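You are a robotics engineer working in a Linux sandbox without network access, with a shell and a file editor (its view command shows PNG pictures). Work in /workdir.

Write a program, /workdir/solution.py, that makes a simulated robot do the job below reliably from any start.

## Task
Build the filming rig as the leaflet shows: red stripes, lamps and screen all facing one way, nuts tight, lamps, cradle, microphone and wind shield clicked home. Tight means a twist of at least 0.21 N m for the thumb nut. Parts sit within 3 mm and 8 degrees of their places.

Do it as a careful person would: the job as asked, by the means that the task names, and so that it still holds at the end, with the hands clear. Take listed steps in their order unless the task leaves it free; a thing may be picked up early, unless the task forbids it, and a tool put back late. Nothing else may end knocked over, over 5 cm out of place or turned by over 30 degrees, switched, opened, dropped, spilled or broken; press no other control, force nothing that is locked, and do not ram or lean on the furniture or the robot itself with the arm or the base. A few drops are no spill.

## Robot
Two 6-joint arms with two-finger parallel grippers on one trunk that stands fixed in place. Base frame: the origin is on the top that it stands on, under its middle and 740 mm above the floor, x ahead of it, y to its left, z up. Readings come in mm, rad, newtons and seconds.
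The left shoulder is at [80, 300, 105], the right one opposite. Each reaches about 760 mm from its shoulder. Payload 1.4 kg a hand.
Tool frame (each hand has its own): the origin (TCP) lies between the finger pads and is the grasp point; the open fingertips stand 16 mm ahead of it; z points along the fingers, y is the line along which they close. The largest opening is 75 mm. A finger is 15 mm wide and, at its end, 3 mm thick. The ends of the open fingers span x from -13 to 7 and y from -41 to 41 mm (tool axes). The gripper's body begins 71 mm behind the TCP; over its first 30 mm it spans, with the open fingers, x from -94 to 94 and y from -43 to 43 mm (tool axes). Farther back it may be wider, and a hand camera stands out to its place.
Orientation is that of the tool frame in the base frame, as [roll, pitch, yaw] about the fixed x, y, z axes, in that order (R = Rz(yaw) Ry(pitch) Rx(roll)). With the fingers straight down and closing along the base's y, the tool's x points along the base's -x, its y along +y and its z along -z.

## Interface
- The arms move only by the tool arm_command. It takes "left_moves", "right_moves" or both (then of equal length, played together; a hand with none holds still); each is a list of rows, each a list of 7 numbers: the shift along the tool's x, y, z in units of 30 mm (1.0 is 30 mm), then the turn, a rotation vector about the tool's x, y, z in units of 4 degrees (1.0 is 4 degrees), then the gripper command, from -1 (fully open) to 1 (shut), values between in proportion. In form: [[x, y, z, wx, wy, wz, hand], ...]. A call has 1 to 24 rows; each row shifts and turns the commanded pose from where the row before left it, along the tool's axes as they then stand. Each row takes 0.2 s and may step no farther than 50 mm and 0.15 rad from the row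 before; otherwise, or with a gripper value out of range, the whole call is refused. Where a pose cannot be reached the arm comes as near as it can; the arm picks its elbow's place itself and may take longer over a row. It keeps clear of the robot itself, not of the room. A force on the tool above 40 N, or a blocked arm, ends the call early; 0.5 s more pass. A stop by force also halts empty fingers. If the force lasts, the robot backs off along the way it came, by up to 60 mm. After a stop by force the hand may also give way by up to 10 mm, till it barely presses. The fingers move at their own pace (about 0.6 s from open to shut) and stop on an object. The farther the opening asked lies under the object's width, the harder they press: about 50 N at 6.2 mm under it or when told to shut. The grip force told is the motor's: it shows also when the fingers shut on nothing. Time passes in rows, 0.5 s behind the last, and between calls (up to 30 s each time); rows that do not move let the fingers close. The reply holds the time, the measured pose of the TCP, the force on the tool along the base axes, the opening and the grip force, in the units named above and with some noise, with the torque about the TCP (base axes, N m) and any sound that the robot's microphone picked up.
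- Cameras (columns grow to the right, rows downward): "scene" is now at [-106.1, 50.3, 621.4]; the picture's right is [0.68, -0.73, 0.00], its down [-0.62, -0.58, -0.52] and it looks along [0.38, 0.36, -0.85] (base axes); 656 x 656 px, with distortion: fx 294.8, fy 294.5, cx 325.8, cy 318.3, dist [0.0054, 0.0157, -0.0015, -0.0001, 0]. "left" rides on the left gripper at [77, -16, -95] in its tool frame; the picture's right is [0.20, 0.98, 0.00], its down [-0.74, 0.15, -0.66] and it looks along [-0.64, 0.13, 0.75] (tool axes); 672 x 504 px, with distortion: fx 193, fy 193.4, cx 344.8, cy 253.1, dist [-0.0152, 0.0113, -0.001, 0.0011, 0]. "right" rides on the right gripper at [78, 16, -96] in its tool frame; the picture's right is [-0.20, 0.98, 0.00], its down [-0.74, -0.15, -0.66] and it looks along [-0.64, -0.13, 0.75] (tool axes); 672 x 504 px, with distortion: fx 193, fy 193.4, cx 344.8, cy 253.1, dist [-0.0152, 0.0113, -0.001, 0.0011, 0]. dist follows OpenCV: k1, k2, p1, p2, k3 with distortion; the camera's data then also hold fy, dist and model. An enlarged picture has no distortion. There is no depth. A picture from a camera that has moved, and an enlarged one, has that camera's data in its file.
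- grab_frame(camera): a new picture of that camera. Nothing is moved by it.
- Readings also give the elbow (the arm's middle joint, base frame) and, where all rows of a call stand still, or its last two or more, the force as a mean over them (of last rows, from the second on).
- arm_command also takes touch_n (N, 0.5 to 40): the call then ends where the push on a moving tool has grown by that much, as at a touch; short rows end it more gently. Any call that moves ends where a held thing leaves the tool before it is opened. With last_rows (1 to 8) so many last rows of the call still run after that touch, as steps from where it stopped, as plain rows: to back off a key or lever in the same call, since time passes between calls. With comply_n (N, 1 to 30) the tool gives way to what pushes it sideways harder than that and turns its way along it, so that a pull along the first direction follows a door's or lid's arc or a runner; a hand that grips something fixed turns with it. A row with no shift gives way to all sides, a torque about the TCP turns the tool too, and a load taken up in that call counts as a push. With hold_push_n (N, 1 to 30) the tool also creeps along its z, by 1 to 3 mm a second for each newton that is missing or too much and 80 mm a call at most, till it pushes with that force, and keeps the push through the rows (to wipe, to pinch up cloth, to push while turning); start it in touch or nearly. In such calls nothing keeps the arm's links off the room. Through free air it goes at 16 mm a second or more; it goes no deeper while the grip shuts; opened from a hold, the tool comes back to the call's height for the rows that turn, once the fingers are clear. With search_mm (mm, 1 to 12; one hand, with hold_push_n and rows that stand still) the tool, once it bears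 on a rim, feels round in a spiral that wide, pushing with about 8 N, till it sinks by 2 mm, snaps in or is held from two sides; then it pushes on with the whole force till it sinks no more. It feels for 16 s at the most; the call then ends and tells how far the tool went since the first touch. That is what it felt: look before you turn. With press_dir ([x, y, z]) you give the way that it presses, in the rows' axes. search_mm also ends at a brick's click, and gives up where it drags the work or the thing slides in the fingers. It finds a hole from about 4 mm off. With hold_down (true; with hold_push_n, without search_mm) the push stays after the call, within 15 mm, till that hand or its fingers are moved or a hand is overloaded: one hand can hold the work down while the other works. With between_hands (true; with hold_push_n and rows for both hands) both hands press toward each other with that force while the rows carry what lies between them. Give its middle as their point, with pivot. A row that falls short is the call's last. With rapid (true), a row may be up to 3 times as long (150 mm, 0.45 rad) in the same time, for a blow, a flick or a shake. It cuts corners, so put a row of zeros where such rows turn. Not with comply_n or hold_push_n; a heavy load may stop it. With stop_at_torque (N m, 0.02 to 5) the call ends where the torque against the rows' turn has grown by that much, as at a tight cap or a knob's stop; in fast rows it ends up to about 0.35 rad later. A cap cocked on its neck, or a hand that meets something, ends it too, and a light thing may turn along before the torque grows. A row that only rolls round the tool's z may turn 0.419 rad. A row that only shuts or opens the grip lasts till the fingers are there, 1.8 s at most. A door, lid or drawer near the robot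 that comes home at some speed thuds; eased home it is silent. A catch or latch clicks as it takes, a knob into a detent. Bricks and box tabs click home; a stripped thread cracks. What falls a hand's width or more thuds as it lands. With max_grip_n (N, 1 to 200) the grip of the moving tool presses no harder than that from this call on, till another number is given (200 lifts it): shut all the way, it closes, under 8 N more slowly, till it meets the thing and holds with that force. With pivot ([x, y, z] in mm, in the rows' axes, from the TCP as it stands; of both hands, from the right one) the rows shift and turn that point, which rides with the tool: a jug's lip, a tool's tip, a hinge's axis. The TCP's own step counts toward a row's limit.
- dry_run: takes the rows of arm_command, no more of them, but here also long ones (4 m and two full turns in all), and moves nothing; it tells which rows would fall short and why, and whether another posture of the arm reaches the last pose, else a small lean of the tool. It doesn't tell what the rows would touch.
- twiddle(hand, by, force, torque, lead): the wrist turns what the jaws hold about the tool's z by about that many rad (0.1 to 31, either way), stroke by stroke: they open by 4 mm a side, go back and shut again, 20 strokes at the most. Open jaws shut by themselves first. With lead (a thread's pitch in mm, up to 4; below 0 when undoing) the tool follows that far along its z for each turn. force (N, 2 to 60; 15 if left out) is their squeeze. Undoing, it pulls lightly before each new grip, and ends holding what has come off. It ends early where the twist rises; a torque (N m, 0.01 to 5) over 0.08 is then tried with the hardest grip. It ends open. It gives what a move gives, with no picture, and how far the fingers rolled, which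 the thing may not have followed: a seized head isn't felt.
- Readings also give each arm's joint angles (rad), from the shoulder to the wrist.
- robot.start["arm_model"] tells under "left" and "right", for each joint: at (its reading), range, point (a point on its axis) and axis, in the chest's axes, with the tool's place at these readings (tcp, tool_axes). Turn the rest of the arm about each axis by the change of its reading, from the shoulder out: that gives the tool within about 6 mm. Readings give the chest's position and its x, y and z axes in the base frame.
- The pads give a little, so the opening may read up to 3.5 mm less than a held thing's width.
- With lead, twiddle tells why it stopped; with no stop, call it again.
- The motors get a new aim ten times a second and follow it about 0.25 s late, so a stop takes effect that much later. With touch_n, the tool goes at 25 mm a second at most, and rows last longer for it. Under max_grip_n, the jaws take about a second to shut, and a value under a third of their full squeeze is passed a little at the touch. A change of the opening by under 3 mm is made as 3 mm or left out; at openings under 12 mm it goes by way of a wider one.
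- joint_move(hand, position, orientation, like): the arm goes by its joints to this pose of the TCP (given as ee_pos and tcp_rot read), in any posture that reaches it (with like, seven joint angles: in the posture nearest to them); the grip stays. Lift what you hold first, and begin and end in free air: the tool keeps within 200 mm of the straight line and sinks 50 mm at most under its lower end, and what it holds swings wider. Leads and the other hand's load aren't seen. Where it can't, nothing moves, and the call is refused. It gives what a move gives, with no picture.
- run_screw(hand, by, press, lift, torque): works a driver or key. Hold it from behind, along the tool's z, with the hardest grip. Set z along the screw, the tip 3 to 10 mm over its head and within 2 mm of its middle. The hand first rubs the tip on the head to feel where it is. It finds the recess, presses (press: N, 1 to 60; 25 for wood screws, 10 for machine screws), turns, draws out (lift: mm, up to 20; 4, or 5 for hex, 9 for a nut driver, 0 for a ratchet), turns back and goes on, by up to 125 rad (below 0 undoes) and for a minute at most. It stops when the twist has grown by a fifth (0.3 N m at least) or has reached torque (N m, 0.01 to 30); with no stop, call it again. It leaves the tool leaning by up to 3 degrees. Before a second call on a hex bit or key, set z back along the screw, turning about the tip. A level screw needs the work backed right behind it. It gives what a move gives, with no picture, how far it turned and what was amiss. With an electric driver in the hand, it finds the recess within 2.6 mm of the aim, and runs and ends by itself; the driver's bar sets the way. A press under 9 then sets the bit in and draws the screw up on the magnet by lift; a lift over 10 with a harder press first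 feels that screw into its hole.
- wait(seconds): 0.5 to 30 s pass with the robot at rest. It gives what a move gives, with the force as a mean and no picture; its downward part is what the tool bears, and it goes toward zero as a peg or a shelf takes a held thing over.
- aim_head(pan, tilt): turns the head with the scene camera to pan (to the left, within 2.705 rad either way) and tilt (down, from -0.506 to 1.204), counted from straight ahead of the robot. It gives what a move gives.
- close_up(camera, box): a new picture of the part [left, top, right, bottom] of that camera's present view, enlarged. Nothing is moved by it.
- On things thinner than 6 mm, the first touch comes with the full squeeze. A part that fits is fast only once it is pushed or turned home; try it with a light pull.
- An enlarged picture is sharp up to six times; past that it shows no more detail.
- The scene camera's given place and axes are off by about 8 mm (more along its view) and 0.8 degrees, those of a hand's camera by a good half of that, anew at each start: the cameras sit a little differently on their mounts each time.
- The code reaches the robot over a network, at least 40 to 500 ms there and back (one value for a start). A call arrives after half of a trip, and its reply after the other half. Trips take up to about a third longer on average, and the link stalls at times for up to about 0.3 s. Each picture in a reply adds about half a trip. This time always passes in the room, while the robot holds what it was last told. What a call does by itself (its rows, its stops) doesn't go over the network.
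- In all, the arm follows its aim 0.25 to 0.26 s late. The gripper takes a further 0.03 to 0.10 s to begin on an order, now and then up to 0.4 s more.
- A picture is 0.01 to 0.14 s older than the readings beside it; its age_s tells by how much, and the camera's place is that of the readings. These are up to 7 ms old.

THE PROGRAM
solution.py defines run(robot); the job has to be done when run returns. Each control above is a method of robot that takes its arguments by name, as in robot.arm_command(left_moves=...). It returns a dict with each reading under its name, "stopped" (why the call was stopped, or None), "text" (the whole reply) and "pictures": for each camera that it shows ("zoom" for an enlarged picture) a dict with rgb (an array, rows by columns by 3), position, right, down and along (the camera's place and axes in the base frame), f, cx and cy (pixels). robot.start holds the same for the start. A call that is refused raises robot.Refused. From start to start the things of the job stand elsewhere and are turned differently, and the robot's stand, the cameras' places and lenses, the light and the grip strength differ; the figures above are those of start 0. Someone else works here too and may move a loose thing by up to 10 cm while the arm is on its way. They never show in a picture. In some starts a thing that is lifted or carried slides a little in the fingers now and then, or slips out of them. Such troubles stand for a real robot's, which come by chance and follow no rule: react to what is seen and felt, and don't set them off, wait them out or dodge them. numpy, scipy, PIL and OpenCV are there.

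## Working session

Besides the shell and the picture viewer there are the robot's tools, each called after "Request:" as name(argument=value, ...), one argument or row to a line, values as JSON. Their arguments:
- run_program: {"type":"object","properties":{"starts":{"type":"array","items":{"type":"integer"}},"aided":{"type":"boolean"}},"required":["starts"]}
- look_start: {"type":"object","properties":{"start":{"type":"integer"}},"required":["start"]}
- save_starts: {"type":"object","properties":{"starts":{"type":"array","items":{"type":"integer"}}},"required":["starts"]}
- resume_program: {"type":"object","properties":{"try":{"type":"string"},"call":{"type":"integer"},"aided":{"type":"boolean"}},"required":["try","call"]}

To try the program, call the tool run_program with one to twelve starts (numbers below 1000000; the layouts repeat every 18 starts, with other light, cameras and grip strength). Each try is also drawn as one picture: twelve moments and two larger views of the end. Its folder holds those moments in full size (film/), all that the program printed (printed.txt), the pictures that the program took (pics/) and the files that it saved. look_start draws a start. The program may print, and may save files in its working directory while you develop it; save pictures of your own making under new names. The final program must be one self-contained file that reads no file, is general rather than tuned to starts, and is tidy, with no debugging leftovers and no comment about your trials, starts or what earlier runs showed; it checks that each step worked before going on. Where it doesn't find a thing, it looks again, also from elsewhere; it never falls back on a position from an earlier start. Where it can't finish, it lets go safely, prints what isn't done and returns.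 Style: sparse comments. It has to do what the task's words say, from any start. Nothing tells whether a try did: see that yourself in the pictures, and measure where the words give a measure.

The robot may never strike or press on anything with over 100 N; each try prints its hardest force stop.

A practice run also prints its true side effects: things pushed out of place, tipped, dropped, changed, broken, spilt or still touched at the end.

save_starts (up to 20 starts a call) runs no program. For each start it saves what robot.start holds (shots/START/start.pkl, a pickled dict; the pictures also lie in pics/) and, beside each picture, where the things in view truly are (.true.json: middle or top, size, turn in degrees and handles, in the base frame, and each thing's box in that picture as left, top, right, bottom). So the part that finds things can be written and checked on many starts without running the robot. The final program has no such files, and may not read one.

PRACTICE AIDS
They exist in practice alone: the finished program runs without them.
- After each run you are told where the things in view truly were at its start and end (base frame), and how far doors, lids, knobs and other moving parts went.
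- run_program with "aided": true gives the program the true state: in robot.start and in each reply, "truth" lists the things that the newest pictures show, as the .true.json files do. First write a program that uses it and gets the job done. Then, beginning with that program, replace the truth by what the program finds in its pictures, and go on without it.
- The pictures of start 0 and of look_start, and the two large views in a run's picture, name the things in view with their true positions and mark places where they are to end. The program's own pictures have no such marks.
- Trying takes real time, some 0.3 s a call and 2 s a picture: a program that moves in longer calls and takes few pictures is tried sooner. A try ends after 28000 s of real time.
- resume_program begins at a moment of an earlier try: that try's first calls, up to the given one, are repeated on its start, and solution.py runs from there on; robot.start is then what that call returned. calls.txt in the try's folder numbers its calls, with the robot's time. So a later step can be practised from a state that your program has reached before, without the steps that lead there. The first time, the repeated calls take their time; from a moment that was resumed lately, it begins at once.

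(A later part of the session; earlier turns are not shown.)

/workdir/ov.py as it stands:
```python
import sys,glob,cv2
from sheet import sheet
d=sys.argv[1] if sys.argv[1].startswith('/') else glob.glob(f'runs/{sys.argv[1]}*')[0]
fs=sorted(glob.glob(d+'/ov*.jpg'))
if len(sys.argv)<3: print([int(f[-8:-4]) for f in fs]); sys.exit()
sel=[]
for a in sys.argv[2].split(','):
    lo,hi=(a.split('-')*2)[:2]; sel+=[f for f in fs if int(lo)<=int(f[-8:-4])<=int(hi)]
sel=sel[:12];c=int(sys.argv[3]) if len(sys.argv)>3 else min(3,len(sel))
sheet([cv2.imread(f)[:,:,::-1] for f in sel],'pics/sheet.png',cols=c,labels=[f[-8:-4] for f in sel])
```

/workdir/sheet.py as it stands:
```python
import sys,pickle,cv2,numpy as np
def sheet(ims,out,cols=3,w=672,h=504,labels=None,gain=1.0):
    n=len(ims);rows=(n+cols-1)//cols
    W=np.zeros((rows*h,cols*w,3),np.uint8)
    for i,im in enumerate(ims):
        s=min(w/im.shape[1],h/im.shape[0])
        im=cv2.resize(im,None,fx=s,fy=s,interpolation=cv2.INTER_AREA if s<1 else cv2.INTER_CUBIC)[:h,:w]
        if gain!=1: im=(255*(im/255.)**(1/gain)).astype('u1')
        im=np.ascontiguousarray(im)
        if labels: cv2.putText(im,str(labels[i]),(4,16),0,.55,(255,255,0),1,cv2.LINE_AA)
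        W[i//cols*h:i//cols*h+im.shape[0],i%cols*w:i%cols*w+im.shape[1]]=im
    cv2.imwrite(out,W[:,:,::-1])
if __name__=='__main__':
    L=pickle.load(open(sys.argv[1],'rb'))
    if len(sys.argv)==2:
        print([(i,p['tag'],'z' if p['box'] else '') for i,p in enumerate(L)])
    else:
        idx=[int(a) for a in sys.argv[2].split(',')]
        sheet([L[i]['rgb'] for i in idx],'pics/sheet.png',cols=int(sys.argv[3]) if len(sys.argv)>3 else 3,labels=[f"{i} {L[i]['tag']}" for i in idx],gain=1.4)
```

```bash
cd /workdir; cat src/65_grasp.py; cat src/50_world.py
```

```text
@dataclass(eq=False)
class Grasp:
    pose: np.ndarray        # the tool's, in the part's frame
    width: float
    cost: float = 0
    drop: float = 0         # how far the part is left to slide home by itself
    final: bool = False     # whether it is meant for setting the part in

    def turned(self, turn):
        return replace(self, pose=frame(yaw=turn) @ self.pose)


@dataclass(eq=False)
class Part:
    """How a kind of part is held and set in."""
    grasps: list            # those that suit its seat
    pinches: list           # (axis, width, points) of all places where it can be held at all
    entry: float            # height over its seat at which it enters what takes it
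    turns: tuple = (0,)     # turns about its axis that change nothing
    clicks: bool = False
    soft: bool = False
    rim: float = 0          # how far a wall beside the entry stands higher

    @cache
    def any_grasps(self, shape):
        """All grasps that keep the part ahead of the gripper's body and its camera."""
        grasps = [Grasp(frame(point, np.roll(np.eye(3), axis - 1, 0) @ rot(EY * angle * DEG)) @ frame(-tip * EZ, yaw=flip),
                        width, tip / 6 + norm(np.subtract(point, points[0])) / 60)
                  for axis, width, points in self.pinches for point in points
                  for angle in ANY_TURN for flip in (0, 180) for tip in (0, 6, 10, 13, 15.2)]
        return [grasp for grasp in grasps if apply(inv(grasp.pose), shape.corners)[:, 2].min() > -66]


def holds(width, points, headings, tilts, drops=(0,)):
    """Earlier points, small tilts and short drops are preferred."""
    return [Grasp(tool_pose(point, heading, tilt), width, 0.6 * rank + abs(tilt) / 12 + drop / 8, drop, True)
            for rank, point in enumerate(points) for heading in headings for tilt in tilts for drop in drops]


def spots(xs, ys, zs):
    return list(product(*map(np.atleast_1d, (xs, ys, zs))))


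ANY_TURN, FLATS, ALONG, ACROSS = tuple(range(0, 360, 15)), tuple(range(0, 360, 30)), (0, 180), (-90, 90)
PARTS = {
    "remote": Part(holds(29.5, [(0, 0, 19)], ACROSS, (0, 10, -10, 20)),
                   [(0, 29.5, spots(0, (0, 16, -16), 9)), (1, 49.2, spots(0, 0, 9))], 5.5),
    "microphone": Part(holds(21.8, spots(0, 0, (44, 50)), (0,), (0, 10, 20)),
                       [(1, 21.8, spots(0, 0, (35, 20, 50)))], 12, ANY_TURN, clicks=True),
    "shield": Part(holds(34, [(0, 0, 24)], (0,), (0, 10, 20, 30)),
                   [(1, 34, spots(0, 0, (20, 9, 28)))], 23, ANY_TURN, clicks=True, soft=True),
    "tube": Part(holds(21.8, spots(0, 0, (50, 60)), (0,), range(0, 45, 5), (0, 15, 30)),
                 [(1, 21.8, spots(0, 0, (40, 15, 65)))], 110, ANY_TURN),
    "bar": Part(holds(35.6, spots(0, (0, 25, -25, 45, -45, 60, -60), 19), ACROSS, range(-10, 25, 5)),
                [(0, 35.6, spots(0, (0, 45, -45), 7)), (2, 14, spots(0, (30, -30), 7))], 30),
    "nut": Part(holds(29, spots(0, 0, (19, 17)), (0,), range(0, 50, 5), (8,)), [(1, 29, spots(0, 0, 10))], 16.5, FLATS),
    "cradle": Part(holds(59.8, [(-7, 0, 69), (-8, 0, 72)], ALONG, range(-10, 45, 5))
                   + holds(19.6, [(0, 0, 34)], ACROSS, range(-20, 35, 5)),
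                   [(0, 19.6, spots(0, 0, 24)), (1, 19.6, spots(0, 0, 22)), (1, 59.8, spots(-7, 0, 66)),
                    (0, 17.2, spots(0, (40, -40, 62, -62), 42)), (2, 15.5, spots(-5, (45, -45), 44))], 12, clicks=True),
    "lamp": Part(holds(53.6, spots(0, 0, (52, 58, 46, 64)) + [(6, 0, 64)], ALONG, range(-10, 45, 5)),
                 [(1, 53.6, spots((3, -4, 10), 0, (47, 32, 62))), (0, 35.7, spots(-8, 0, (42, 52))),
                  (2, 49.6, spots(0, (18, -18), 47)), (1, 18, spots(0, 0, 17))], 12, clicks=True),
    "battery": Part(holds(35.6, [(-1, 0, 51), (0, 0, 45)], ALONG, range(-10, 55, 5), (0, 4, 11))
                    + holds(11.7, spots(0, 0, (52, 46)), ACROSS, range(-45, 70, 5), (4, 11)),
                    [(1, 35.6, spots(0, 0, (27, 10, 44))), (0, 11.7, spots(0, (0, 9, -9), (27, 10, 44))),
                     (2, 53.9, spots(0, 0, 27))], 28, rim=10),
    "filter": Part(holds(45.6, spots(-2, 0, (55, 48)), ALONG, range(-10, 55, 5), (8, 15))
                   + holds(3.4, spots(0, 0, (57, 50)), ACROSS, range(-45, 70, 5), (8, 15)),
                   [(1, 45.6, spots(0, 0, (31, 12, 50))), (0, 3.4, spots(0, (0, 13, -13), (31, 10, 52))),
                    (2, 61.9, spots(0, 0, 31))], 46),
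    "phone": Part(holds(8.4, spots(0, (0, 20, -20, 45, -45, 58, -58), (56, 42)), ACROSS, range(-45, 80, 5)),
                  [(0, 8.4, spots(0, (0, 30, -30, 56, -56), (54, 17))), (2, 70.6, spots(0, (0, 28, -28), 35.3))], 19, rim=15),
}
MEETINGS = [(340, 0, 180), (320, -60, 200), (380, 60, 160), (300, 20, 240)]
FAR = 65    # how far short of a part the other hand first stops, its errors being unknown there


def strain(arm, goals, slack=0):
    """How awkward pairs of tool poses are, each a grasp and the way out of it; inf where out of reach."""
    costs, likely = np.full(len(goals), np.inf), goals[:, 0, 2, 2] < 0.3
    if likely.any():
        q = arm.joints_for(goals[likely]).reshape(-1, 2, 6)
        room, gap = arm.chain.room(q), np.nan_to_num(arm.chain.self_gap(q), nan=-99).min(1)
        fits = (room[:, 0] + slack > 1.5) & (room[:, 1] + slack > -1.5) & (gap + slack > 3)
        room = room.min(1)
        cost = (12 - room).clip(0) / 4 + (2 - room).clip(0) + (20 - gap).clip(0) / 10 + np.abs(q[..., 5]).max(1) ** 2 / 3
        cost += np.abs(q[:, 0, 4] - np.pi / 2)
        for snag in arm.snags:
            cost += 4 * (np.abs((goals[likely, 0] - snag) * (300, 300, 300, 1)).max((1, 2)) < 110)
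        costs[likely] = np.where(fits, cost, np.inf)
    return costs


class Holds:
    """One arm's grasps on a part at one pose, where it is picked up or, with an entry, set in."""

    def __init__(self, arm, body, grasps, pose, entry=None, slack=0):
        self.arm, self.body, self.grasps, self.pose, self.entry, self.slack = arm, body, grasps, pose, entry, slack
        self.room = Obstacles(arm.world.things(but=body))
        goals = [[shifted(pose @ grasp.pose, rise * EZ) for rise in self.rises(grasp)[::2]] for grasp in grasps]
        self.floor = strain(arm, np.reshape(goals, (-1, 2, 4, 4)), slack) + [grasp.cost / 2 for grasp in grasps]

    def rises(self, grasp):
        return (0, 45, 15) if self.entry is None else (grasp.drop, (grasp.drop + self.entry) / 2, self.entry + 3)

    def cost(self, k):
        grasp = self.grasps[k]
        points = apply(grasp.pose, self.arm.opened(grasp.width + (16 if self.entry is None else 8))[0])
        gap = min(self.room.gap(apply(self.pose, points) + rise * EZ, 8) for rise in self.rises(grasp))
        if self.entry is None:
            gap = min(gap, *(self.body.shape.distance(points + rise * self.pose[2, :3], 8) + 2 for rise in (0, 15)))
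        return self.floor[k] + (8 - gap) / 4 + max(0, 3 - gap) if gap + self.slack > 0.8 else np.inf

    def best(self, among):
        """The least cost among some of the grasps, and which one has it."""
        best = np.inf, -1
        for k in sorted(among, key=self.floor.__getitem__):
            if self.floor[k] >= best[0]:
                break
            best = min(best, (self.cost(k), k))
        return best


def variants(part):
    """A part's grasps in all of its turns, and the indices of each one's turns."""
    grasps = [grasp.turned(turn) for grasp in part.grasps for turn in part.turns]
    return grasps, np.arange(len(grasps)).reshape(len(part.grasps), -1)


def choose_grasp(arm, body, end):
    """The grasp that serves both ends of a part's way best, if there is one."""
    part = PARTS[body.kind]
    grasps, groups = variants(part)
    ends = Holds(arm, body, grasps, body.pose), Holds(arm, body, grasps, end, part.entry)
    floor = sum(holds.floor[groups].min(1) for holds in ends)
    best = np.inf, None
    for group in np.argsort(floor):
        if floor[group] >= best[0]:
            break
        (pick_cost, k), (place_cost, _) = (holds.best(groups[group]) for holds in ends)
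        if pick_cost + place_cost < best[0]:
            best = pick_cost + place_cost, grasps[k]
    return best[1]


def unlike(grasps, count, usable):
    """The first usable grasps that differ from each other."""
    found, poses = [], np.zeros((0, 4, 4))
    for grasp in grasps:
        if len(found) < count and (np.abs((poses - grasp.pose) * (25, 25, 25, 1)).max((1, 2)) > 9).all():
            if grasp := usable(grasp):
                found.append(grasp)
                poses = np.vstack([poses, grasp.pose[None]])
    return found


def stand_off(body, grasp):
    """How far a hand has to draw back from a grasp for its fingertips to clear the part."""
    points = apply(inv(grasp.pose), body.shape.skin)
    return 20 - points[np.abs(points[:, 0]) < 25, 2].min()


class Relay:
    """Plans how a part passes from hand to hand till one of them can set it in."""

    def __init__(self, arms, body, end, margin):
        self.other, self.body, self.part, self.end = dict(zip(arms, arms[::-1])), body, PARTS[body.kind], end
        self.room, self.margin, self.meetings_left = Obstacles(arms[0].world.things(but=body)), margin, 80
        self.grasps = self.part.any_grasps(SHAPES[body.kind])

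    def from_table(self):
        """The arm that is to pick the part up, and its grasp; None if there is no way."""
        for hops in (1, 2):
            for arm in reversed(self.other):
                if link := self.link(arm, self.picks(arm), hops):
                    return arm, link[0]

    def from_hand(self, arm, grasp):
        """The other hand's grasp, and the part's pose where they meet; None if there is no way."""
        if link := self.link(arm, (grasp,), 1) or self.link(arm, (grasp,), 2):
            return link[1:]

    @cache
    def picks(self, arm):
        up = self.body.pose[2, :3]
        grasps = [grasp.turned(turn) for turn in self.part.turns for axis in [up @ rot(EZ * turn * DEG)]
                  for grasp in self.grasps if axis @ grasp.pose[:3, 2] < -0.65 and abs(axis @ grasp.pose[:3, 1]) < 0.5]
        grasps = [replace(g, cost=2 * g.cost + 8 * abs(up @ g.pose[:3, 1]) + 5 * (1 + up @ g.pose[:3, 2])) for g in grasps]
        holds = Holds(arm, self.body, grasps, self.body.pose)
        index = {grasps[k]: k for k in np.argsort(holds.floor) if holds.floor[k] < np.inf}
        return tuple(unlike(index, 25, lambda g: (cost := holds.cost(index[g])) < np.inf and replace(g, cost=cost)))

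    @cache
    def middles(self, arm):
        grasps = sorted((g for g in self.grasps if g.cost < 2.2), key=lambda g: g.cost)
        grasps = unlike(grasps, 250, lambda g: self.slides_off(arm, g) and g)
        return [grasp.turned(turn) for grasp in grasps for turn in self.part.turns if turn in (0, 30, 60, 90, 120, 150)]

    @cache
    def ends(self, arm):
        grasps, groups = variants(self.part)
        holds = Holds(arm, self.body, grasps, self.end, self.part.entry)
        rated = [replace(grasp, cost=holds.best(group)[0]) for grasp, group in zip(self.part.grasps, groups)]
        return [grasp.turned(turn) for grasp in rated if grasp.cost < np.inf for turn in self.part.turns if turn % 30 == 0]

    @cache
    def link(self, giver, givens, hops):
        """The best grasp to pass on, the one to take the part with, and the part's pose meanwhile."""
        taker = self.other[giver]
        takens = self.ends(taker) if hops == 1 else self.middles(taker) if self.ends(giver) else []
        if not givens or not takens:
            return None
        a, b = (np.array([[*apply(g.pose, (-25, 0, -100)), g.cost] for g in grasps]) for grasps in (givens, takens))
        apart = norm(a[:, None, :3] - b[:, :3], axis=2)
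        costs = np.where(apart > 110, a[:, 3:] + 1.5 * b[:, 3] + (190 - apart).clip(0) / 25, np.inf)
        for k in np.argsort(costs, None)[:min(1500, np.isfinite(costs).sum())]:
            given, taken = givens[k // len(b)], takens[k % len(b)]
            if self.get_along(giver, given, taker, taken) and (hops == 1 or self.link(taker, (taken,), 1)):
                if (pose := self.meeting(giver, given, taker, taken)) is not None:
                    return given, taken, pose

    @cache
    def slides_off(self, arm, grasp):
        points = arm.opened(grasp.width + 16)[0]
        return all(self.body.shape.distance(apply(grasp.pose, points - back * EZ), 3) > 1.5 for back in (0, 15, 30))

    def get_along(self, giver, given, taker, taken):
        """Whether one hand can come and the other one go without touching."""
        if not (self.slides_off(giver, given) and self.slides_off(taker, taken)):
            return False
        T = inv(given.pose) @ taken.pose

        def apart(margin, coming, going, taker_open=16, giver_open=12):
            points = apply(T, taker.opened(taken.width + taker_open)[0] - coming * EZ) + going * EZ
            return giver.opened(given.width + giver_open)[1].gap(points, margin, table=False) >= margin

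        return (all(apart(self.margin, *step) for step in ((0, 0), (15, 0), (0, 15), (35, 0), (0, 35)))
                and all(apart(2, *step) for step in ((0, 0, 0, 0), (0, 0, 16, 0), (15, 0, 16, 0), (0, 0, 0, 12), (0, 15, 0, 12)))
                and apart(25, stand_off(self.body, taken) + FAR, 0))

    def meeting(self, giver, given, taker, taken):
        self.meetings_left -= 1
        if self.meetings_left < 0:
            return None
        poses = self.offers(giver) @ frame(R=given.pose[:3, :3].T) @ frame(-(given.pose[:3, 3] + taken.pose[:3, 3]) / 2)
        costs, hands = np.zeros(len(poses)), [cloud([self.body], self.body.pose)]
        for arm, grasp, away in ((taker, taken, FAR), (giver, given, 15)):
            way = np.array([grasp.pose, grasp.pose @ frame(-(stand_off(self.body, grasp) + away) * EZ)])
            left = np.isfinite(costs)
            costs[left] += strain(arm, poses[left, None] @ way, -8)
            hands += [apply(T, arm.opened(grasp.width + 16)[0]) for T in way]
        hands = np.vstack(hands)
        for k in np.argsort(costs)[:min(60, np.isfinite(costs).sum())]:
            if self.room.gap(apply(poses[k], hands), 25) >= 25:
                return poses[k]

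    @cache
    def offers(self, arm):
        return np.array([tool_pose(point, arm.bearing(np.array(point)) + swing, tilt) @ frame(yaw=roll)
                         for point in MEETINGS for swing in range(-60, 61, 20) for tilt in range(0, 106, 15)
                         for roll in range(-100, 101, 25)])


class Body:
    """A thing whose pose is known relative to its parent; local is None until it has been found."""

    def __init__(self, kind, slot, parent=None, local=None):
        self.kind, self.shape, self.slot = kind, SHAPES[kind], slot
        self.parent, self.local, self.share, self.misses = parent, local, np.nan, 0
        self.astray = None      # where it was last seen, once it has fallen
        self.homes = []         # (parent, local) of its slot and its seat
        self.top = self.shape.corners[:, 2].max()

    @property
    def pose(self):
        return self.local if self.parent is None else self.parent.pose @ self.local

    @property
    def corners(self):
        return apply(self.pose, self.shape.corners)

    @property
    def middle(self):
        return apply(self.pose, self.shape.middle)

    @property
    def root(self):
        return self if self.parent is None else self.parent.root

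    def known_homes(self):
        return [parent.pose @ local for parent, local in self.homes if parent.root.local is not None]


class Limb:
    """Where an arm truly is: its readings, corrected by offsets, sag, a fading drift and a tilted stand."""
    DRIFT = np.array([0.15, 0.15, 0.15, 0.25, 0.25, 0.25]) * DEG

    def __init__(self, world, chain, side):
        self.side = side
        self.world, self.chain, self.q, self.errors = world, chain, chain.at, np.zeros((4, 6))
        later = bool(world.limbs)
        self.slot = world.grow(np.r_[np.array([3 * later, 3, 3, 3, 3, 3, 0, 0.2, 0.2, 1, 1, 0]) * DEG, self.DRIFT,
                                     8 * later, 8 * later, 4, DEG, DEG, 0])
        world.limbs.append(self)
        self.tool = world.add("tool", local=self.tool_at(self.q))
        self.camera = world.add("camera", self.tool, chain.mount, 4.5, 0.3)
        self.fingers = [world.add(f"{side} finger {k}", self.tool, frame()) for k in (-1, 1)]

    def bend(self, q):
        return self.errors[0] + self.errors[1] * self.chain.load(q) + self.errors[2]

    def stand(self):
        return twisted(frame(), self.errors[3], self.chain.foot)

    def tool_at(self, q):
        return self.stand() @ self.chain.forward(q + self.bend(q))[0]

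    def joints_for(self, poses, seed=None):
        """The joint readings at which the tool truly has these poses."""
        true = self.chain.solve(inv(self.stand()) @ np.reshape(poses, (-1, 4, 4)), seed)
        return true - self.bend(true - self.bend(true))

    def update(self, reading, angles):
        q = self.chain.solve(reading, np.take(angles, self.chain.JOINTS), np.inf)[0]
        self.fade(np.exp(-norm(q - self.q) / 0.6))
        self.q, self.tool.local = q, self.tool_at(q)

    def fade(self, keep):
        cov, drift = self.world.cov, slice(self.slot.start + 12, self.slot.start + 18)
        self.errors = self.errors * np.c_[[1, 1, keep, 1]]
        cov[drift] *= keep
        cov[:, drift] *= keep
        cov[drift, drift] += np.diag(self.DRIFT ** 2 * (1 - keep ** 2))

    def open_to(self, gap):
        for finger, sign in zip(self.fingers, (-1, 1)):
            finger.local = frame(EY * sign * gap / 2)

    def motion(self):
        _, points, axes = self.chain.forward(self.q + self.bend(self.q))
        joints = np.c_[np.cross(points, axes), axes].T
        return np.c_[joints, joints * self.chain.load(self.q), joints, carrier(frame(self.chain.foot))]


class World:
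    """One Kalman filter over the arms' errors, the cameras' mounts and the poses of all things."""

    def __init__(self):
        self.cov, self.limbs, self.bodies = np.zeros((0, 0)), [], []

    def grow(self, sigma):
        self.cov = block_diag(self.cov, np.diag(np.square(sigma)))
        return slice(len(self.cov) - len(sigma), len(self.cov))

    def add(self, kind, parent=None, local=None, shift=0, turn=0):
        body = Body(kind, self.grow(np.zeros(6)), parent, local)
        self.bodies.append(body)
        self.loosen(body, shift, turn)
        return body

    def known(self):
        return [b for b in self.bodies if b.root.local is not None]

    def things(self, but=None):
        """What is known to stand about, without the hands and their loads."""
        return [b for b in self.known() if b.root.kind != "tool" and b is not but]

    def family(self, body):
        return [body] + [b for child in self.bodies if child.parent is body for b in self.family(child)]

    def loosen(self, body, shift, turn, axes=None):
        """Adds doubt to a body's pose, in mm and degrees, in its own frame or in the given one."""
        root = np.diag(np.r_[np.broadcast_to(shift, 3), np.broadcast_to(turn, 3) * DEG])
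        if axes is not None:
            root = carrier(inv(body.pose) @ axes) @ root
        self.cov[body.slot, body.slot] += root @ root.T

    def put(self, body, parent, local, shift, turn):
        """Forgets where a body was and sets it at a place."""
        body.parent, body.local = parent, local
        self.cov[body.slot], self.cov[:, body.slot] = 0, 0
        self.loosen(body, shift, turn)

    def attach(self, body, parent):
        """Hands a body over to another parent, with all that is known of its pose."""
        change = np.eye(len(self.cov))
        change[body.slot] = np.linalg.solve(carrier(body.pose), self.motion(body) - self.motion(parent))
        body.local = body.pose if parent is None else inv(parent.pose) @ body.pose
        body.parent = parent
        self.cov = change @ self.cov @ change.T

    def motion(self, body):
        """How a body's twist about the base frame's origin follows from a change of the state."""
        G = np.zeros((6, len(self.cov)))
        while body is not None:
            G[:, body.slot] = carrier(body.pose)
            for limb in self.limbs:
                if body is limb.tool:
                    G[:, limb.slot] = limb.motion()
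            body = body.parent
        return G

    def relative(self, body, other, point):
        """How a body shifts at a point, and turns, relative to another one as the state changes."""
        return carrier(frame(-np.asarray(point))) @ (self.motion(body) - self.motion(other))

    def nudge(self, change):
        for b in self.known():
            b.local = b.local @ frame(change[b.slot][:3], rot(change[b.slot][3:]))
        for limb in self.limbs:
            limb.errors = limb.errors + change[limb.slot].reshape(4, 6)
            limb.tool.local = limb.tool_at(limb.q)

    def measure(self, rows, miss, sigma):
        """Takes in that rows @ (change of state) is miss."""
        gain = np.linalg.solve(rows @ self.cov @ rows.T + np.diag(np.square(sigma)), rows @ self.cov).T
        self.cov = self.cov - gain @ rows @ self.cov
        self.nudge(gain @ miss)

    def save(self):
        return self.cov.copy(), [limb.errors for limb in self.limbs], [(b.parent, b.local) for b in self.bodies]

    def restore(self, saved):
        self.cov = saved[0].copy()
        for limb, errors in zip(self.limbs, saved[1]):
            limb.errors = errors
        for b, (parent, local) in zip(self.bodies, saved[2]):
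            b.parent, b.local = parent, local

    def ways(self, bodies, camera):
        """The few independent changes of state, one sigma each, that move these bodies in the picture."""
        sigma = np.sqrt(np.diag(self.cov).clip(1e-14))
        values, vectors = np.linalg.eigh(self.cov / np.outer(sigma, sigma))
        root = sigma[:, None] * vectors * np.sqrt(values.clip(0))
        moves = np.vstack([self.relative(b, camera, b.middle)
                           * np.repeat([1, np.ptp(b.shape.corners, axis=0).max() / 2], 3)[:, None] for b in bodies])
        _, size, directions = np.linalg.svd(moves @ root, full_matrices=False)
        return root @ directions[size > 0.03].T

    def fit(self, view, bodies):
        """Fits bodies to a picture's edges; returns how much of their outlines was found, 0 to 1."""
        first, ways = self.save(), self.ways(bodies, view.camera)
        blockers = [b for b in self.known() if b is not view.camera and "finger" not in bodies[0].kind]
        z, scatter = np.zeros(ways.shape[1]), np.eye(ways.shape[1])
        rng = np.random.default_rng(0)
        for turn in range(5):
            e = Edges(view, bodies, blockers)
            if len(e.uv) < 12:
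                self.restore(first)
                return np.nan
            moves = np.array([(self.motion(b) - self.motion(view.camera)) @ ways for b in bodies])
            J = np.einsum("ij,ijk->ik", e.jacobian(), moves[e.owner])
            sigma = norm(J @ scatter, axis=1)
            scale = view.f[0] / e.depth
            last = turn == 4 or turn > 0 and np.median(sigma / scale) < 0.7
            e.measure(3 * sigma + 2 + 0.5 * scale)
            fine = np.maximum(0.9 * e.step, 0.3 * scale)
            per_edge = np.bincount(e.edge)[e.edge]
            weight = 1 / ((0.5 * e.step) ** 2 + per_edge * (0.15 ** 2 + (0.15 * scale) ** 2))
            vote = per_edge ** -0.5

            def score(dz, width):
                return e.match(dz @ J.T, width)[1] @ vote - 0.25 * ((z + dz) ** 2).sum(1)

            dz, tries = np.zeros((1, len(z))), int(np.clip(200 * np.median(sigma / scale), 700, 4000))
            for narrow in () if last else (1, 0.4):
                draws = narrow * rng.normal(size=(tries, len(z))) @ scatter.T + dz[rng.integers(len(dz), size=tries)]
                draws = np.vstack([dz, draws])
                dz = draws[np.argsort(-score(draws, fine + 0.25 * narrow * sigma))[:12]]
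            dz = np.vstack([dz, np.zeros_like(z)])
            for loose in (0.3, 0.2, 0.12, 0.06, 0.03, 0, 0, 0):
                where, agree = e.match(dz @ J.T, fine + loose * sigma)
                w = agree * weight
                H = (J.T * w[:, None]) @ J + np.eye(len(z))
                dz = np.linalg.solve(H, ((w * where) @ J - z)[..., None])[..., 0]
            best = score(dz, fine).argmax()
            z, cov = z + dz[best], np.linalg.inv(H[best])
            scatter = np.linalg.cholesky(3 * cov + 0.25 ** (2 * turn + 2) * np.eye(len(z)))
            self.restore(first)
            self.nudge(ways @ z)
            if last:
                break
        self.cov = self.cov - ways @ (np.eye(len(z)) - cov) @ ways.T
        return float(e.match(J @ dz[best], 1.3 * fine)[1] @ vote / vote.sum())
```

```bash
cd /workdir; awk '/^ *\[92[0-9]\]/{f=1} f' runs/031_start1001/dev.txt | cut -c1-220 | head -130; python3 ov.py 031_start1001 929,932,933,936,937,940 3
```

```text
  [920] t1551 rise/move/follow at [141. 726.  83.] F [-0.  0. -3.] gap 8.3 56.8
  [922] t1553 rise/move/follow at [140. 724.  91.] F [ 0.  2. -1.] gap 8.3 56.9
   [924] fit phone+0 0.75 moved [ 1.  -2.5  1.4] 1.6deg 0.1s
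== [924] t=1555 travel
  [926] t1563 approach/travel2/travel at [252. 483. 439.] F [-0.  0. -3.] gap 8.3 57.4
  [927] t1566 approach/travel2/travel at [193. 428. 247.] F [ 1.  0. -0.] gap 8.3 57.4 OFF [-0.5  3.8 57.3] [ 0.9 -5.5 -0.5]
   [929] fit base+15 0.68 moved [-0.1  0.1 -0.1] 0.2deg 0.5s
   [929] fit phone+0 0.72 moved [ 0.4 -0.3  0. ] 0.3deg 0.2s
  [930] t1570 line_up/move/follow at [193. 425. 232.] F [-1.  1. -3.] gap 8.3 57.1 OFF [-1.6 -0.4 42.3] [-0.1 -3.7 -0.1]
   [932] fit base+15 0.72 moved [-0.3  0.7 -0.3] 0.1deg 0.5s
   [932] fit phone+0 0.74 moved [ 0.1 -0.1  0.1] 0.1deg 0.2s
   [933] fit base+15 0.53 moved [  5.9  -6.7 -11.5] 0.7deg 0.8s
   [933] fit phone+0 0.44 moved [ 0. -0.  0.] 0.0deg 0.9s
  [934] t1576 line_up/move/follow at [195. 425. 229.] F [-2.  1. -2.] gap 8.3 57.2 OFF [ 0.1  0.1 39.5] [ 0.3 -3.5  0. ]
   [936] fit base+15 0.69 moved [0.5 0.3 0.1] 0.1deg 0.5s
   [936] fit phone+0 0.75 moved [ 0.1  0.  -0. ] 0.1deg 0.1s
   [937] fit base+15 0.53 moved [-0.   0.1 -0. ] 0.0deg 0.3s
   [937] fit phone+0 0.43 moved [ 0. -0.  0.] 0.0deg 1.0s
  [938] t1581 line_up/move/follow at [196. 425. 225.] F [ 1. -1. -2.] gap 8.3 56.4 OFF [ 0.2 -0.3 35.5] [-0.2 -2.9  0.2]
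  [940] t1584 lower/move/follow at [200. 426. 214.] F [-1.  0. -1.] gap 8.3 57.4 OFF [ 1.6  0.9 24.5] [ 0.2 -0.3 -0.1]
  [941] t1586 lower/move/follow at [200. 426. 208.] F [0. 0. 2.] gap 8.3 56.7 OFF [ 2.3  1.5 17.7] [ 0.8 -0.4 -0.1]
  [942] t1590 set_in/lower/follow at [200. 428. 207.] F [ 0. -1.  3.] gap 8.3 57.0 OFF [ 2.3  4.3 16.7] [ 1.5 -1.   0. ]
  [943] t1595 set_in/lower/follow at [200. 428. 207.] F [ 1. -1.  5.] gap 8.3 56.9 OFF [ 2.2  3.8 16.6] [ 1.5 -0.8  0.3]
  [944] t1599 set_in/lower/follow at [200. 428. 207.] F [ 0. -1.  4.] gap 8.3 56.8 OFF [ 2.4  3.8 16.6] [ 1.5 -0.8  0.2]
  [945] t1601 line_up/move/follow at [197. 426. 228.] F [ 1. -1. -1.] gap 8.3 57.5 OFF [ 1.8  1.1 38.8] [ 0.1 -3.5  0.2]
   [947] fit base+15 0.70 moved [-0.8  0.9  0.2] 0.2deg 0.6s
   [947] fit phone+0 0.73 moved [ 0.   0.2 -0.1] 0.1deg 0.2s
   [948] fit base+15 0.54 moved [ 0.2  0.1 -0.3] 0.0deg 0.2s
   [948] fit phone+0 0.45 moved [ 0. -0.  0.] 0.0deg 0.9s
  [949] t1606 line_up/move/follow at [195. 426. 227.] F [ 2. -0. -0.] gap 8.3 56.9 OFF [-0.3  0.7 37.9] [ 0.2 -3.   0.2]
   [951] fit base+15 0.71 moved [ 0.4 -0.8 -0.2] 0.1deg 0.5s
   [951] fit phone+0 0.74 moved [ 0.  -0.1  0. ] 0.1deg 0.2s
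   [952] fit base+15 0.53 moved [-0.  -0.1  0.1] 0.0deg 0.2s
   [952] fit phone+0 0.40 moved [0. 0. 0.] 0.0deg 0.9s
  [953] t1612 line_up/move/follow at [196. 425. 227.] F [-0.  1. -2.] gap 8.3 57.0 OFF [ 0.2  0.5 37.9] [ 0.2 -2.8  0.1]
  [955] t1615 lower/move/follow at [197. 425. 226.] F [-0. -0.  9.] gap 8.3 56.8 OFF [ 0.3  0.7 36.4] [ 1.  -1.7 -0.7]
  [956] t1619 set_in/lower/follow at [199. 424. 219.] F [-1.  1.  0.] gap 8.3 56.6 OFF [ 2.  -1.  29.9] [-0.  -1.  -0.4]
  [957] t1621 lower/move/follow at [200. 425. 209.] F [-0.  0.  1.] gap 8.3 57.2 OFF [ 2.1 -0.8 19.5] [-0.4 -0.4 -0.3]
  [958] t1623 lower/move/follow at [199. 426. 207.] F [-0. -2.  5.] gap 8.3 56.8 OFF [ 2.2  2.2 16.9] [ 1.3 -1.9 -0.2]
  [959] t1627 set_in/lower/follow at [201. 428. 206.] F [0. 0. 5.] gap 8.3 57.2 OFF [ 3.5  4.5 16.4] [ 1.7 -1.3 -0.2]
  [960] t1631 set_in/lower/follow at [200. 427. 207.] F [ 1. -1.  5.] gap 8.3 57.1 OFF [ 3.2  3.9 16.5] [ 1.8 -1.4 -0.1]
  [961] t1636 set_in/lower/follow at [200. 429. 206.] F [ 0. -2.  5.] gap 8.3 57.0 OFF [ 3.1  5.6 16. ] [ 2.1 -1.4 -0.1]
  [962] t1638 line_up/move/follow at [196. 426. 227.] F [ 0. -1. -4.] gap 8.3 56.7 OFF [ 0.3  1.1 37.1] [ 0.1 -3.1 -0.4]
   [964] fit base+15 0.70 moved [-0.6  0.9 -0.1] 0.2deg 0.7s
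   [964] fit phone+0 0.74 moved [-0.  -0.2  0.1] 0.2deg 0.2s
   [965] fit base+15 0.53 moved [ 0.  0. -0.] 0.0deg 0.2s
   [965] fit phone+0 0.42 moved [0. 0. 0.] 0.0deg 1.0s
  [966] t1643 line_up/move/follow at [195. 426. 227.] F [2. 1. 0.] gap 8.3 57.3 OFF [-0.3  0.3 38. ] [-0.3 -2.9  0. ]
   [968] fit base+15 0.71 moved [ 0.4 -0.3 -0.1] 0.1deg 0.5s
   [968] fit phone+0 0.74 moved [ 0.  -0.1  0. ] 0.0deg 0.2s
   [969] fit base+15 0.52 moved [ 0.1  0.  -0.1] 0.0deg 0.2s
   [969] fit phone+0 0.40 moved [0. 0. 0.] 0.0deg 0.9s
  [970] t1648 line_up/move/follow at [196. 426. 227.] F [-0.  2. -1.] gap 8.3 56.8 OFF [-0.8  0.6 37.7] [ 0.  -2.1 -0.2]
  [972] t1651 lower/move/follow at [197. 426. 227.] F [-1.  0.  9.] gap 8.3 57.3 OFF [ 0.1  1.8 37. ] [ 1.  -1.5 -0.5]
  [973] t1656 set_in/lower/follow at [196. 426. 226.] F [-0. -1.  5.] gap 8.3 57.2 OFF [-0.6  1.6 36.8] [ 0.7 -1.8 -0. ]
  [974] t1660 set_in/lower/follow at [196. 425. 226.] F [-1.  0.  6.] gap 8.3 57.2 OFF [-0.6  0.7 36.7] [ 0.6 -1.3 -0.1]
  [975] t1664 set_in/lower/follow at [198. 426. 220.] F [-0.  1. -1.] gap 8.3 57.1 OFF [ 1.4  1.  30.3] [-0.1 -1.   0.5]
  [976] t1666 lower/move/follow at [200. 426. 209.] F [ 0.  1. -1.] gap 8.3 56.9 OFF [ 1.9  0.7 19.8] [-0.1 -0.4  0.3]
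  [977] t1668 lower/move/follow at [198. 428. 207.] F [ 1. -1.  4.] gap 8.3 56.8 OFF [ 1.7  4.2 17.2] [ 1.3 -1.6  0.3]
  [978] t1672 set_in/lower/follow at [199. 430. 207.] F [-1. -0.  3.] gap 8.3 56.7 OFF [ 2.3  5.7 17.1] [ 1.4 -1.2  0.2]
  [979] t1676 set_in/lower/follow at [199. 428. 207.] F [ 1. -0.  5.] gap 8.3 56.3 OFF [ 1.6  4.3 17. ] [ 1.4 -1.1  0.4]
  [980] t1681 set_in/lower/follow at [199. 429. 207.] F [ 1. -1.  4.] gap 8.3 57.2 OFF [ 1.9  5.  16.8] [ 1.5 -0.9  0.3]
  [981] t1683 line_up/move/follow at [194. 424. 228.] F [ 0. -1. -2.] gap 8.3 57.1 OFF [-1.1 -1.2 38.9] [ 0.3 -3.3  0.4]
   [983] fit base+15 0.71 moved [-0.6  1.1 -0.2] 0.2deg 0.5s
   [983] fit phone+0 0.75 moved [-0.  -0.2  0.1] 0.2deg 0.2s
   [984] fit base+15 0.54 moved [-0.1 -0.   0.1] 0.0deg 0.2s
   [984] fit phone+0 0.41 moved [0. 0. 0.] 0.0deg 0.9s
  [985] t1688 line_up/move/follow at [195. 423. 228.] F [ 0.  1. -1.] gap 8.3 56.7 OFF [-0.3 -2.1 38.8] [-0.2 -3.  -0.1]
   [987] fit base+15 0.68 moved [ 0.7 -1.  -0. ] 0.2deg 0.5s
   [987] fit phone+0 0.74 moved [ 0.  -0.1  0. ] 0.1deg 0.2s
   [988] fit base+15 0.54 moved [ 0.   0.  -0.1] 0.0deg 0.2s
   [988] fit phone+0 0.40 moved [0. 0. 0.] 0.0deg 0.9s
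  [989] t1694 line_up/move/follow at [197. 423. 226.] F [ 0.  0. -2.] gap 8.3 57.2 OFF [ 0.7 -1.9 36.3] [-0.  -2.5 -0.1]
  [991] t1697 lower/move/follow at [199. 422. 216.] F [ 1.  0. -1.] gap 8.3 57.0 OFF [ 2.1 -2.7 26.7] [ 0.1 -0.9 -0.1]
  [992] t1698 lower/move/follow at [199. 423. 207.] F [ 1.  0. -0.] gap 8.3 57.1 OFF [ 1.7 -2.5 17.9] [-0.  -0.6 -0.1]
  [993] t1700 lower/move/follow at [200. 423. 198.] F [ 0.  0. -1.] gap 8.3 56.4 OFF [ 2.6 -2.8  8.6] [-0.1 -0.6 -0. ]
  [994] t1702 lower/move/follow at [199. 421. 193.] F [0. 1. 4.] gap 8.3 56.9 OFF [ 1.6 -3.7  3.6] [ 0.4 -1.3  0.5]
  [995] t1706 set_in/lower/follow at [199. 422. 192.] F [-0.  0.  5.] gap 8.3 57.2 OFF [ 1.6 -3.3  3. ] [-0.  -1.2  0.4]
  [996] t1707 set_in/move/follow at [199. 422. 192.] F [-2.  0.  4.] gap 8.3 57.0 OFF [ 1.4 -3.4  2.8] [-0.1 -0.9  0.6]
  [997] t1708 set_in/move/follow at [199. 422. 192.] F [-1.  2.  1.] gap 8.3 56.8 OFF [ 1.7 -3.5  3.1] [-0.  -0.7  0.4]
  [998] t1709 set_in/let_go/grip at [199. 421. 193.] F [0. 0. 0.] gap 18.4 0.2
  [999] t1712 rise/move/follow at [201. 423. 228.] F [ 2. -0.  0.] gap 18.4 0.1
   [1001] fit base+16 0.70 moved [-0.1 -0.4 -0. ] 0.2deg 0.6s
   [1002] fit base+16 0.71 moved [-0.1  0.1  0.1] 0.0deg 0.6s
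   [1002] agreement phone 0.70
   [1002] fit phone+0 0.84 moved [-0.  -6.   4.9] 3.4deg 0.2s
   [1002] agreement phone 0.85
Trouble with the phone: it is not in its place.
== [1002] t=1713 phone trouble
  [1004] t1720 look_from_above/travel2/travel at [159. 368. 206.] F [0. 1. 0.] gap 18.4 0.1
   [1006] fit base+15 0.73 moved [ 0.8 -1.  -0.7] 0.2deg 0.6s
  [1008] t1737 look_from_above/travel2/travel at [211. 369. 202.] F [-1.  0.  0.] gap 18.4 0.1
   [1010] fit base+15 0.72 moved [ 0.9 -1.6 -0.1] 0.2deg 0.6s
  [1012] t1745 look_from_above/travel2/travel at [241. 308. 204.] F [-1.  0. -2.] gap 18.4 0.2
   [1014] fit base+15 0.61 moved [ 0.3 -0.3  0. ] 0.1deg 0.5s
  [1017] t1756 look_from_above/travel2/travel at [253. 400. 206.] F [ 1.  0. -1.] gap 18.4 0.2
   [1019] fit base+15 0.57 moved [-0.6 -1.  -0.2] 0.1deg 0.5s
  [1022] t1769 look_from_above/travel2/travel at [283. 306. 205.] F [ 0. -0.  0.] gap 18.4 0.0
   [1024] fit base+15 0.65 moved [ 0.4 -0.2  0.1] 0.1deg 0.5s
   [1024] fit phone tray+0 0.38 moved [ 0. -0. -0.] 0.0deg 0.1s
  [1027] t1780 look_from_above/travel2/travel at [273. 416. 204.] F [2. 0. 3.] gap 18.4 0.1
   [1029] fit base+15 0.57 moved [ 0.9 -1.  -0.5] 0.2deg 0.6s
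   [1030] fit base+15 0.46 moved [ 0. -0. -0.] 0.0deg 0.5s
   [1030] fit phone+0 0.43 moved [-0.2 -2.  -0.2] 2.1deg 0.3s
   [1030] fit phone+0 0.39 moved [-0.1  0.2  0. ] 1.4deg 0.3s
   [1030] fit phone+0 0.38 moved [-0.3  0.2 -0.6] 1.7deg 0.3s
   [1030] fit phone+0 0.25 moved [-0.3  1.1  0.1] 2.8deg 0.4s
   [1030] fit phone+0 0.18 moved [ 0.2  1.6 -0.1] 4.9deg 0.2s
   [1030] fit phone+0 0.39 moved [-0.1 -1.  -0.2] 0.5deg 0.3s
   [1030] fit phone+0 0.45 moved [ 0.4 -1.  -1. ] 3.0deg 0.3s
   [1030] fit phone+0 0.39 moved [-0.2 -0.6 -0.2] 0.9deg 0.3s
   [1030] fit phone+0 0.46 moved [-0.1 -0.7 -0. ] 0.5deg 0.3s
   [1030] fit phone+0 0.53 moved [-0.8 -1.7 -4.8] 4.4deg 0.3s
   [1030] fit phone+0 0.39 moved [-0.2 -0.6 -0. ] 0.5deg 0.3s
   [1030] fit phone+0 0.38 moved [-0.2 -0.6 -0. ] 0.5deg 0.3s
   [1030] fit phone+0 0.46 moved [-0.  -0.6 -0. ] 0.5deg 0.3s
   [1030] fit phone+0 0.46 moved [-0.  -0.6 -0. ] 0.5deg 0.3s
   [1030] fit phone+0 0.46 moved [-0.1 -0.7 -0. ] 0.5deg 0.3s
   [1030] fit phone+0 0.40 moved [-0.3 -0.6 -0. ] 0.5deg 0.3s
   [1030] fit phone+0 0.40 moved [-0.2 -0.6 -0. ] 0.5deg 0.3s
   [1030] fit phone+0 0.53 moved [-0.8 -1.6 -4.6] 4.3deg 0.3s
   [1030] agreement phone 0.47
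  [1032] t1795 look_from_above/travel2/travel at [347. 415. 206.] F [-1. -1. -2.] gap 18.4 0.1
   [1034] fit base+15 0.68 moved [ 0.2 -1.1 -0.1] 0.1deg 0.4s
   [1035] fit base+15 0.75 moved [-0.   0.   0.1] 0.0deg 0.4s
   [1035] fit phone+0 0.00 moved [-0.1 -0.2 -0. ] 0.3deg 0.2s
   [1035] fit phone+0 0.00 moved [ 0. -0.  0.] 0.3deg 0.2s
   [1035] fit phone+0 0.00 moved [ 0. -0.  0.] 0.1deg 0.2s
   [1035] fit phone+0 0.00 moved [-0. -0.  0.] 0.2deg 0.2s
   [1035] fit phone+0 0.00 moved [-0.  0. -0.] 0.1deg 0.2s
```

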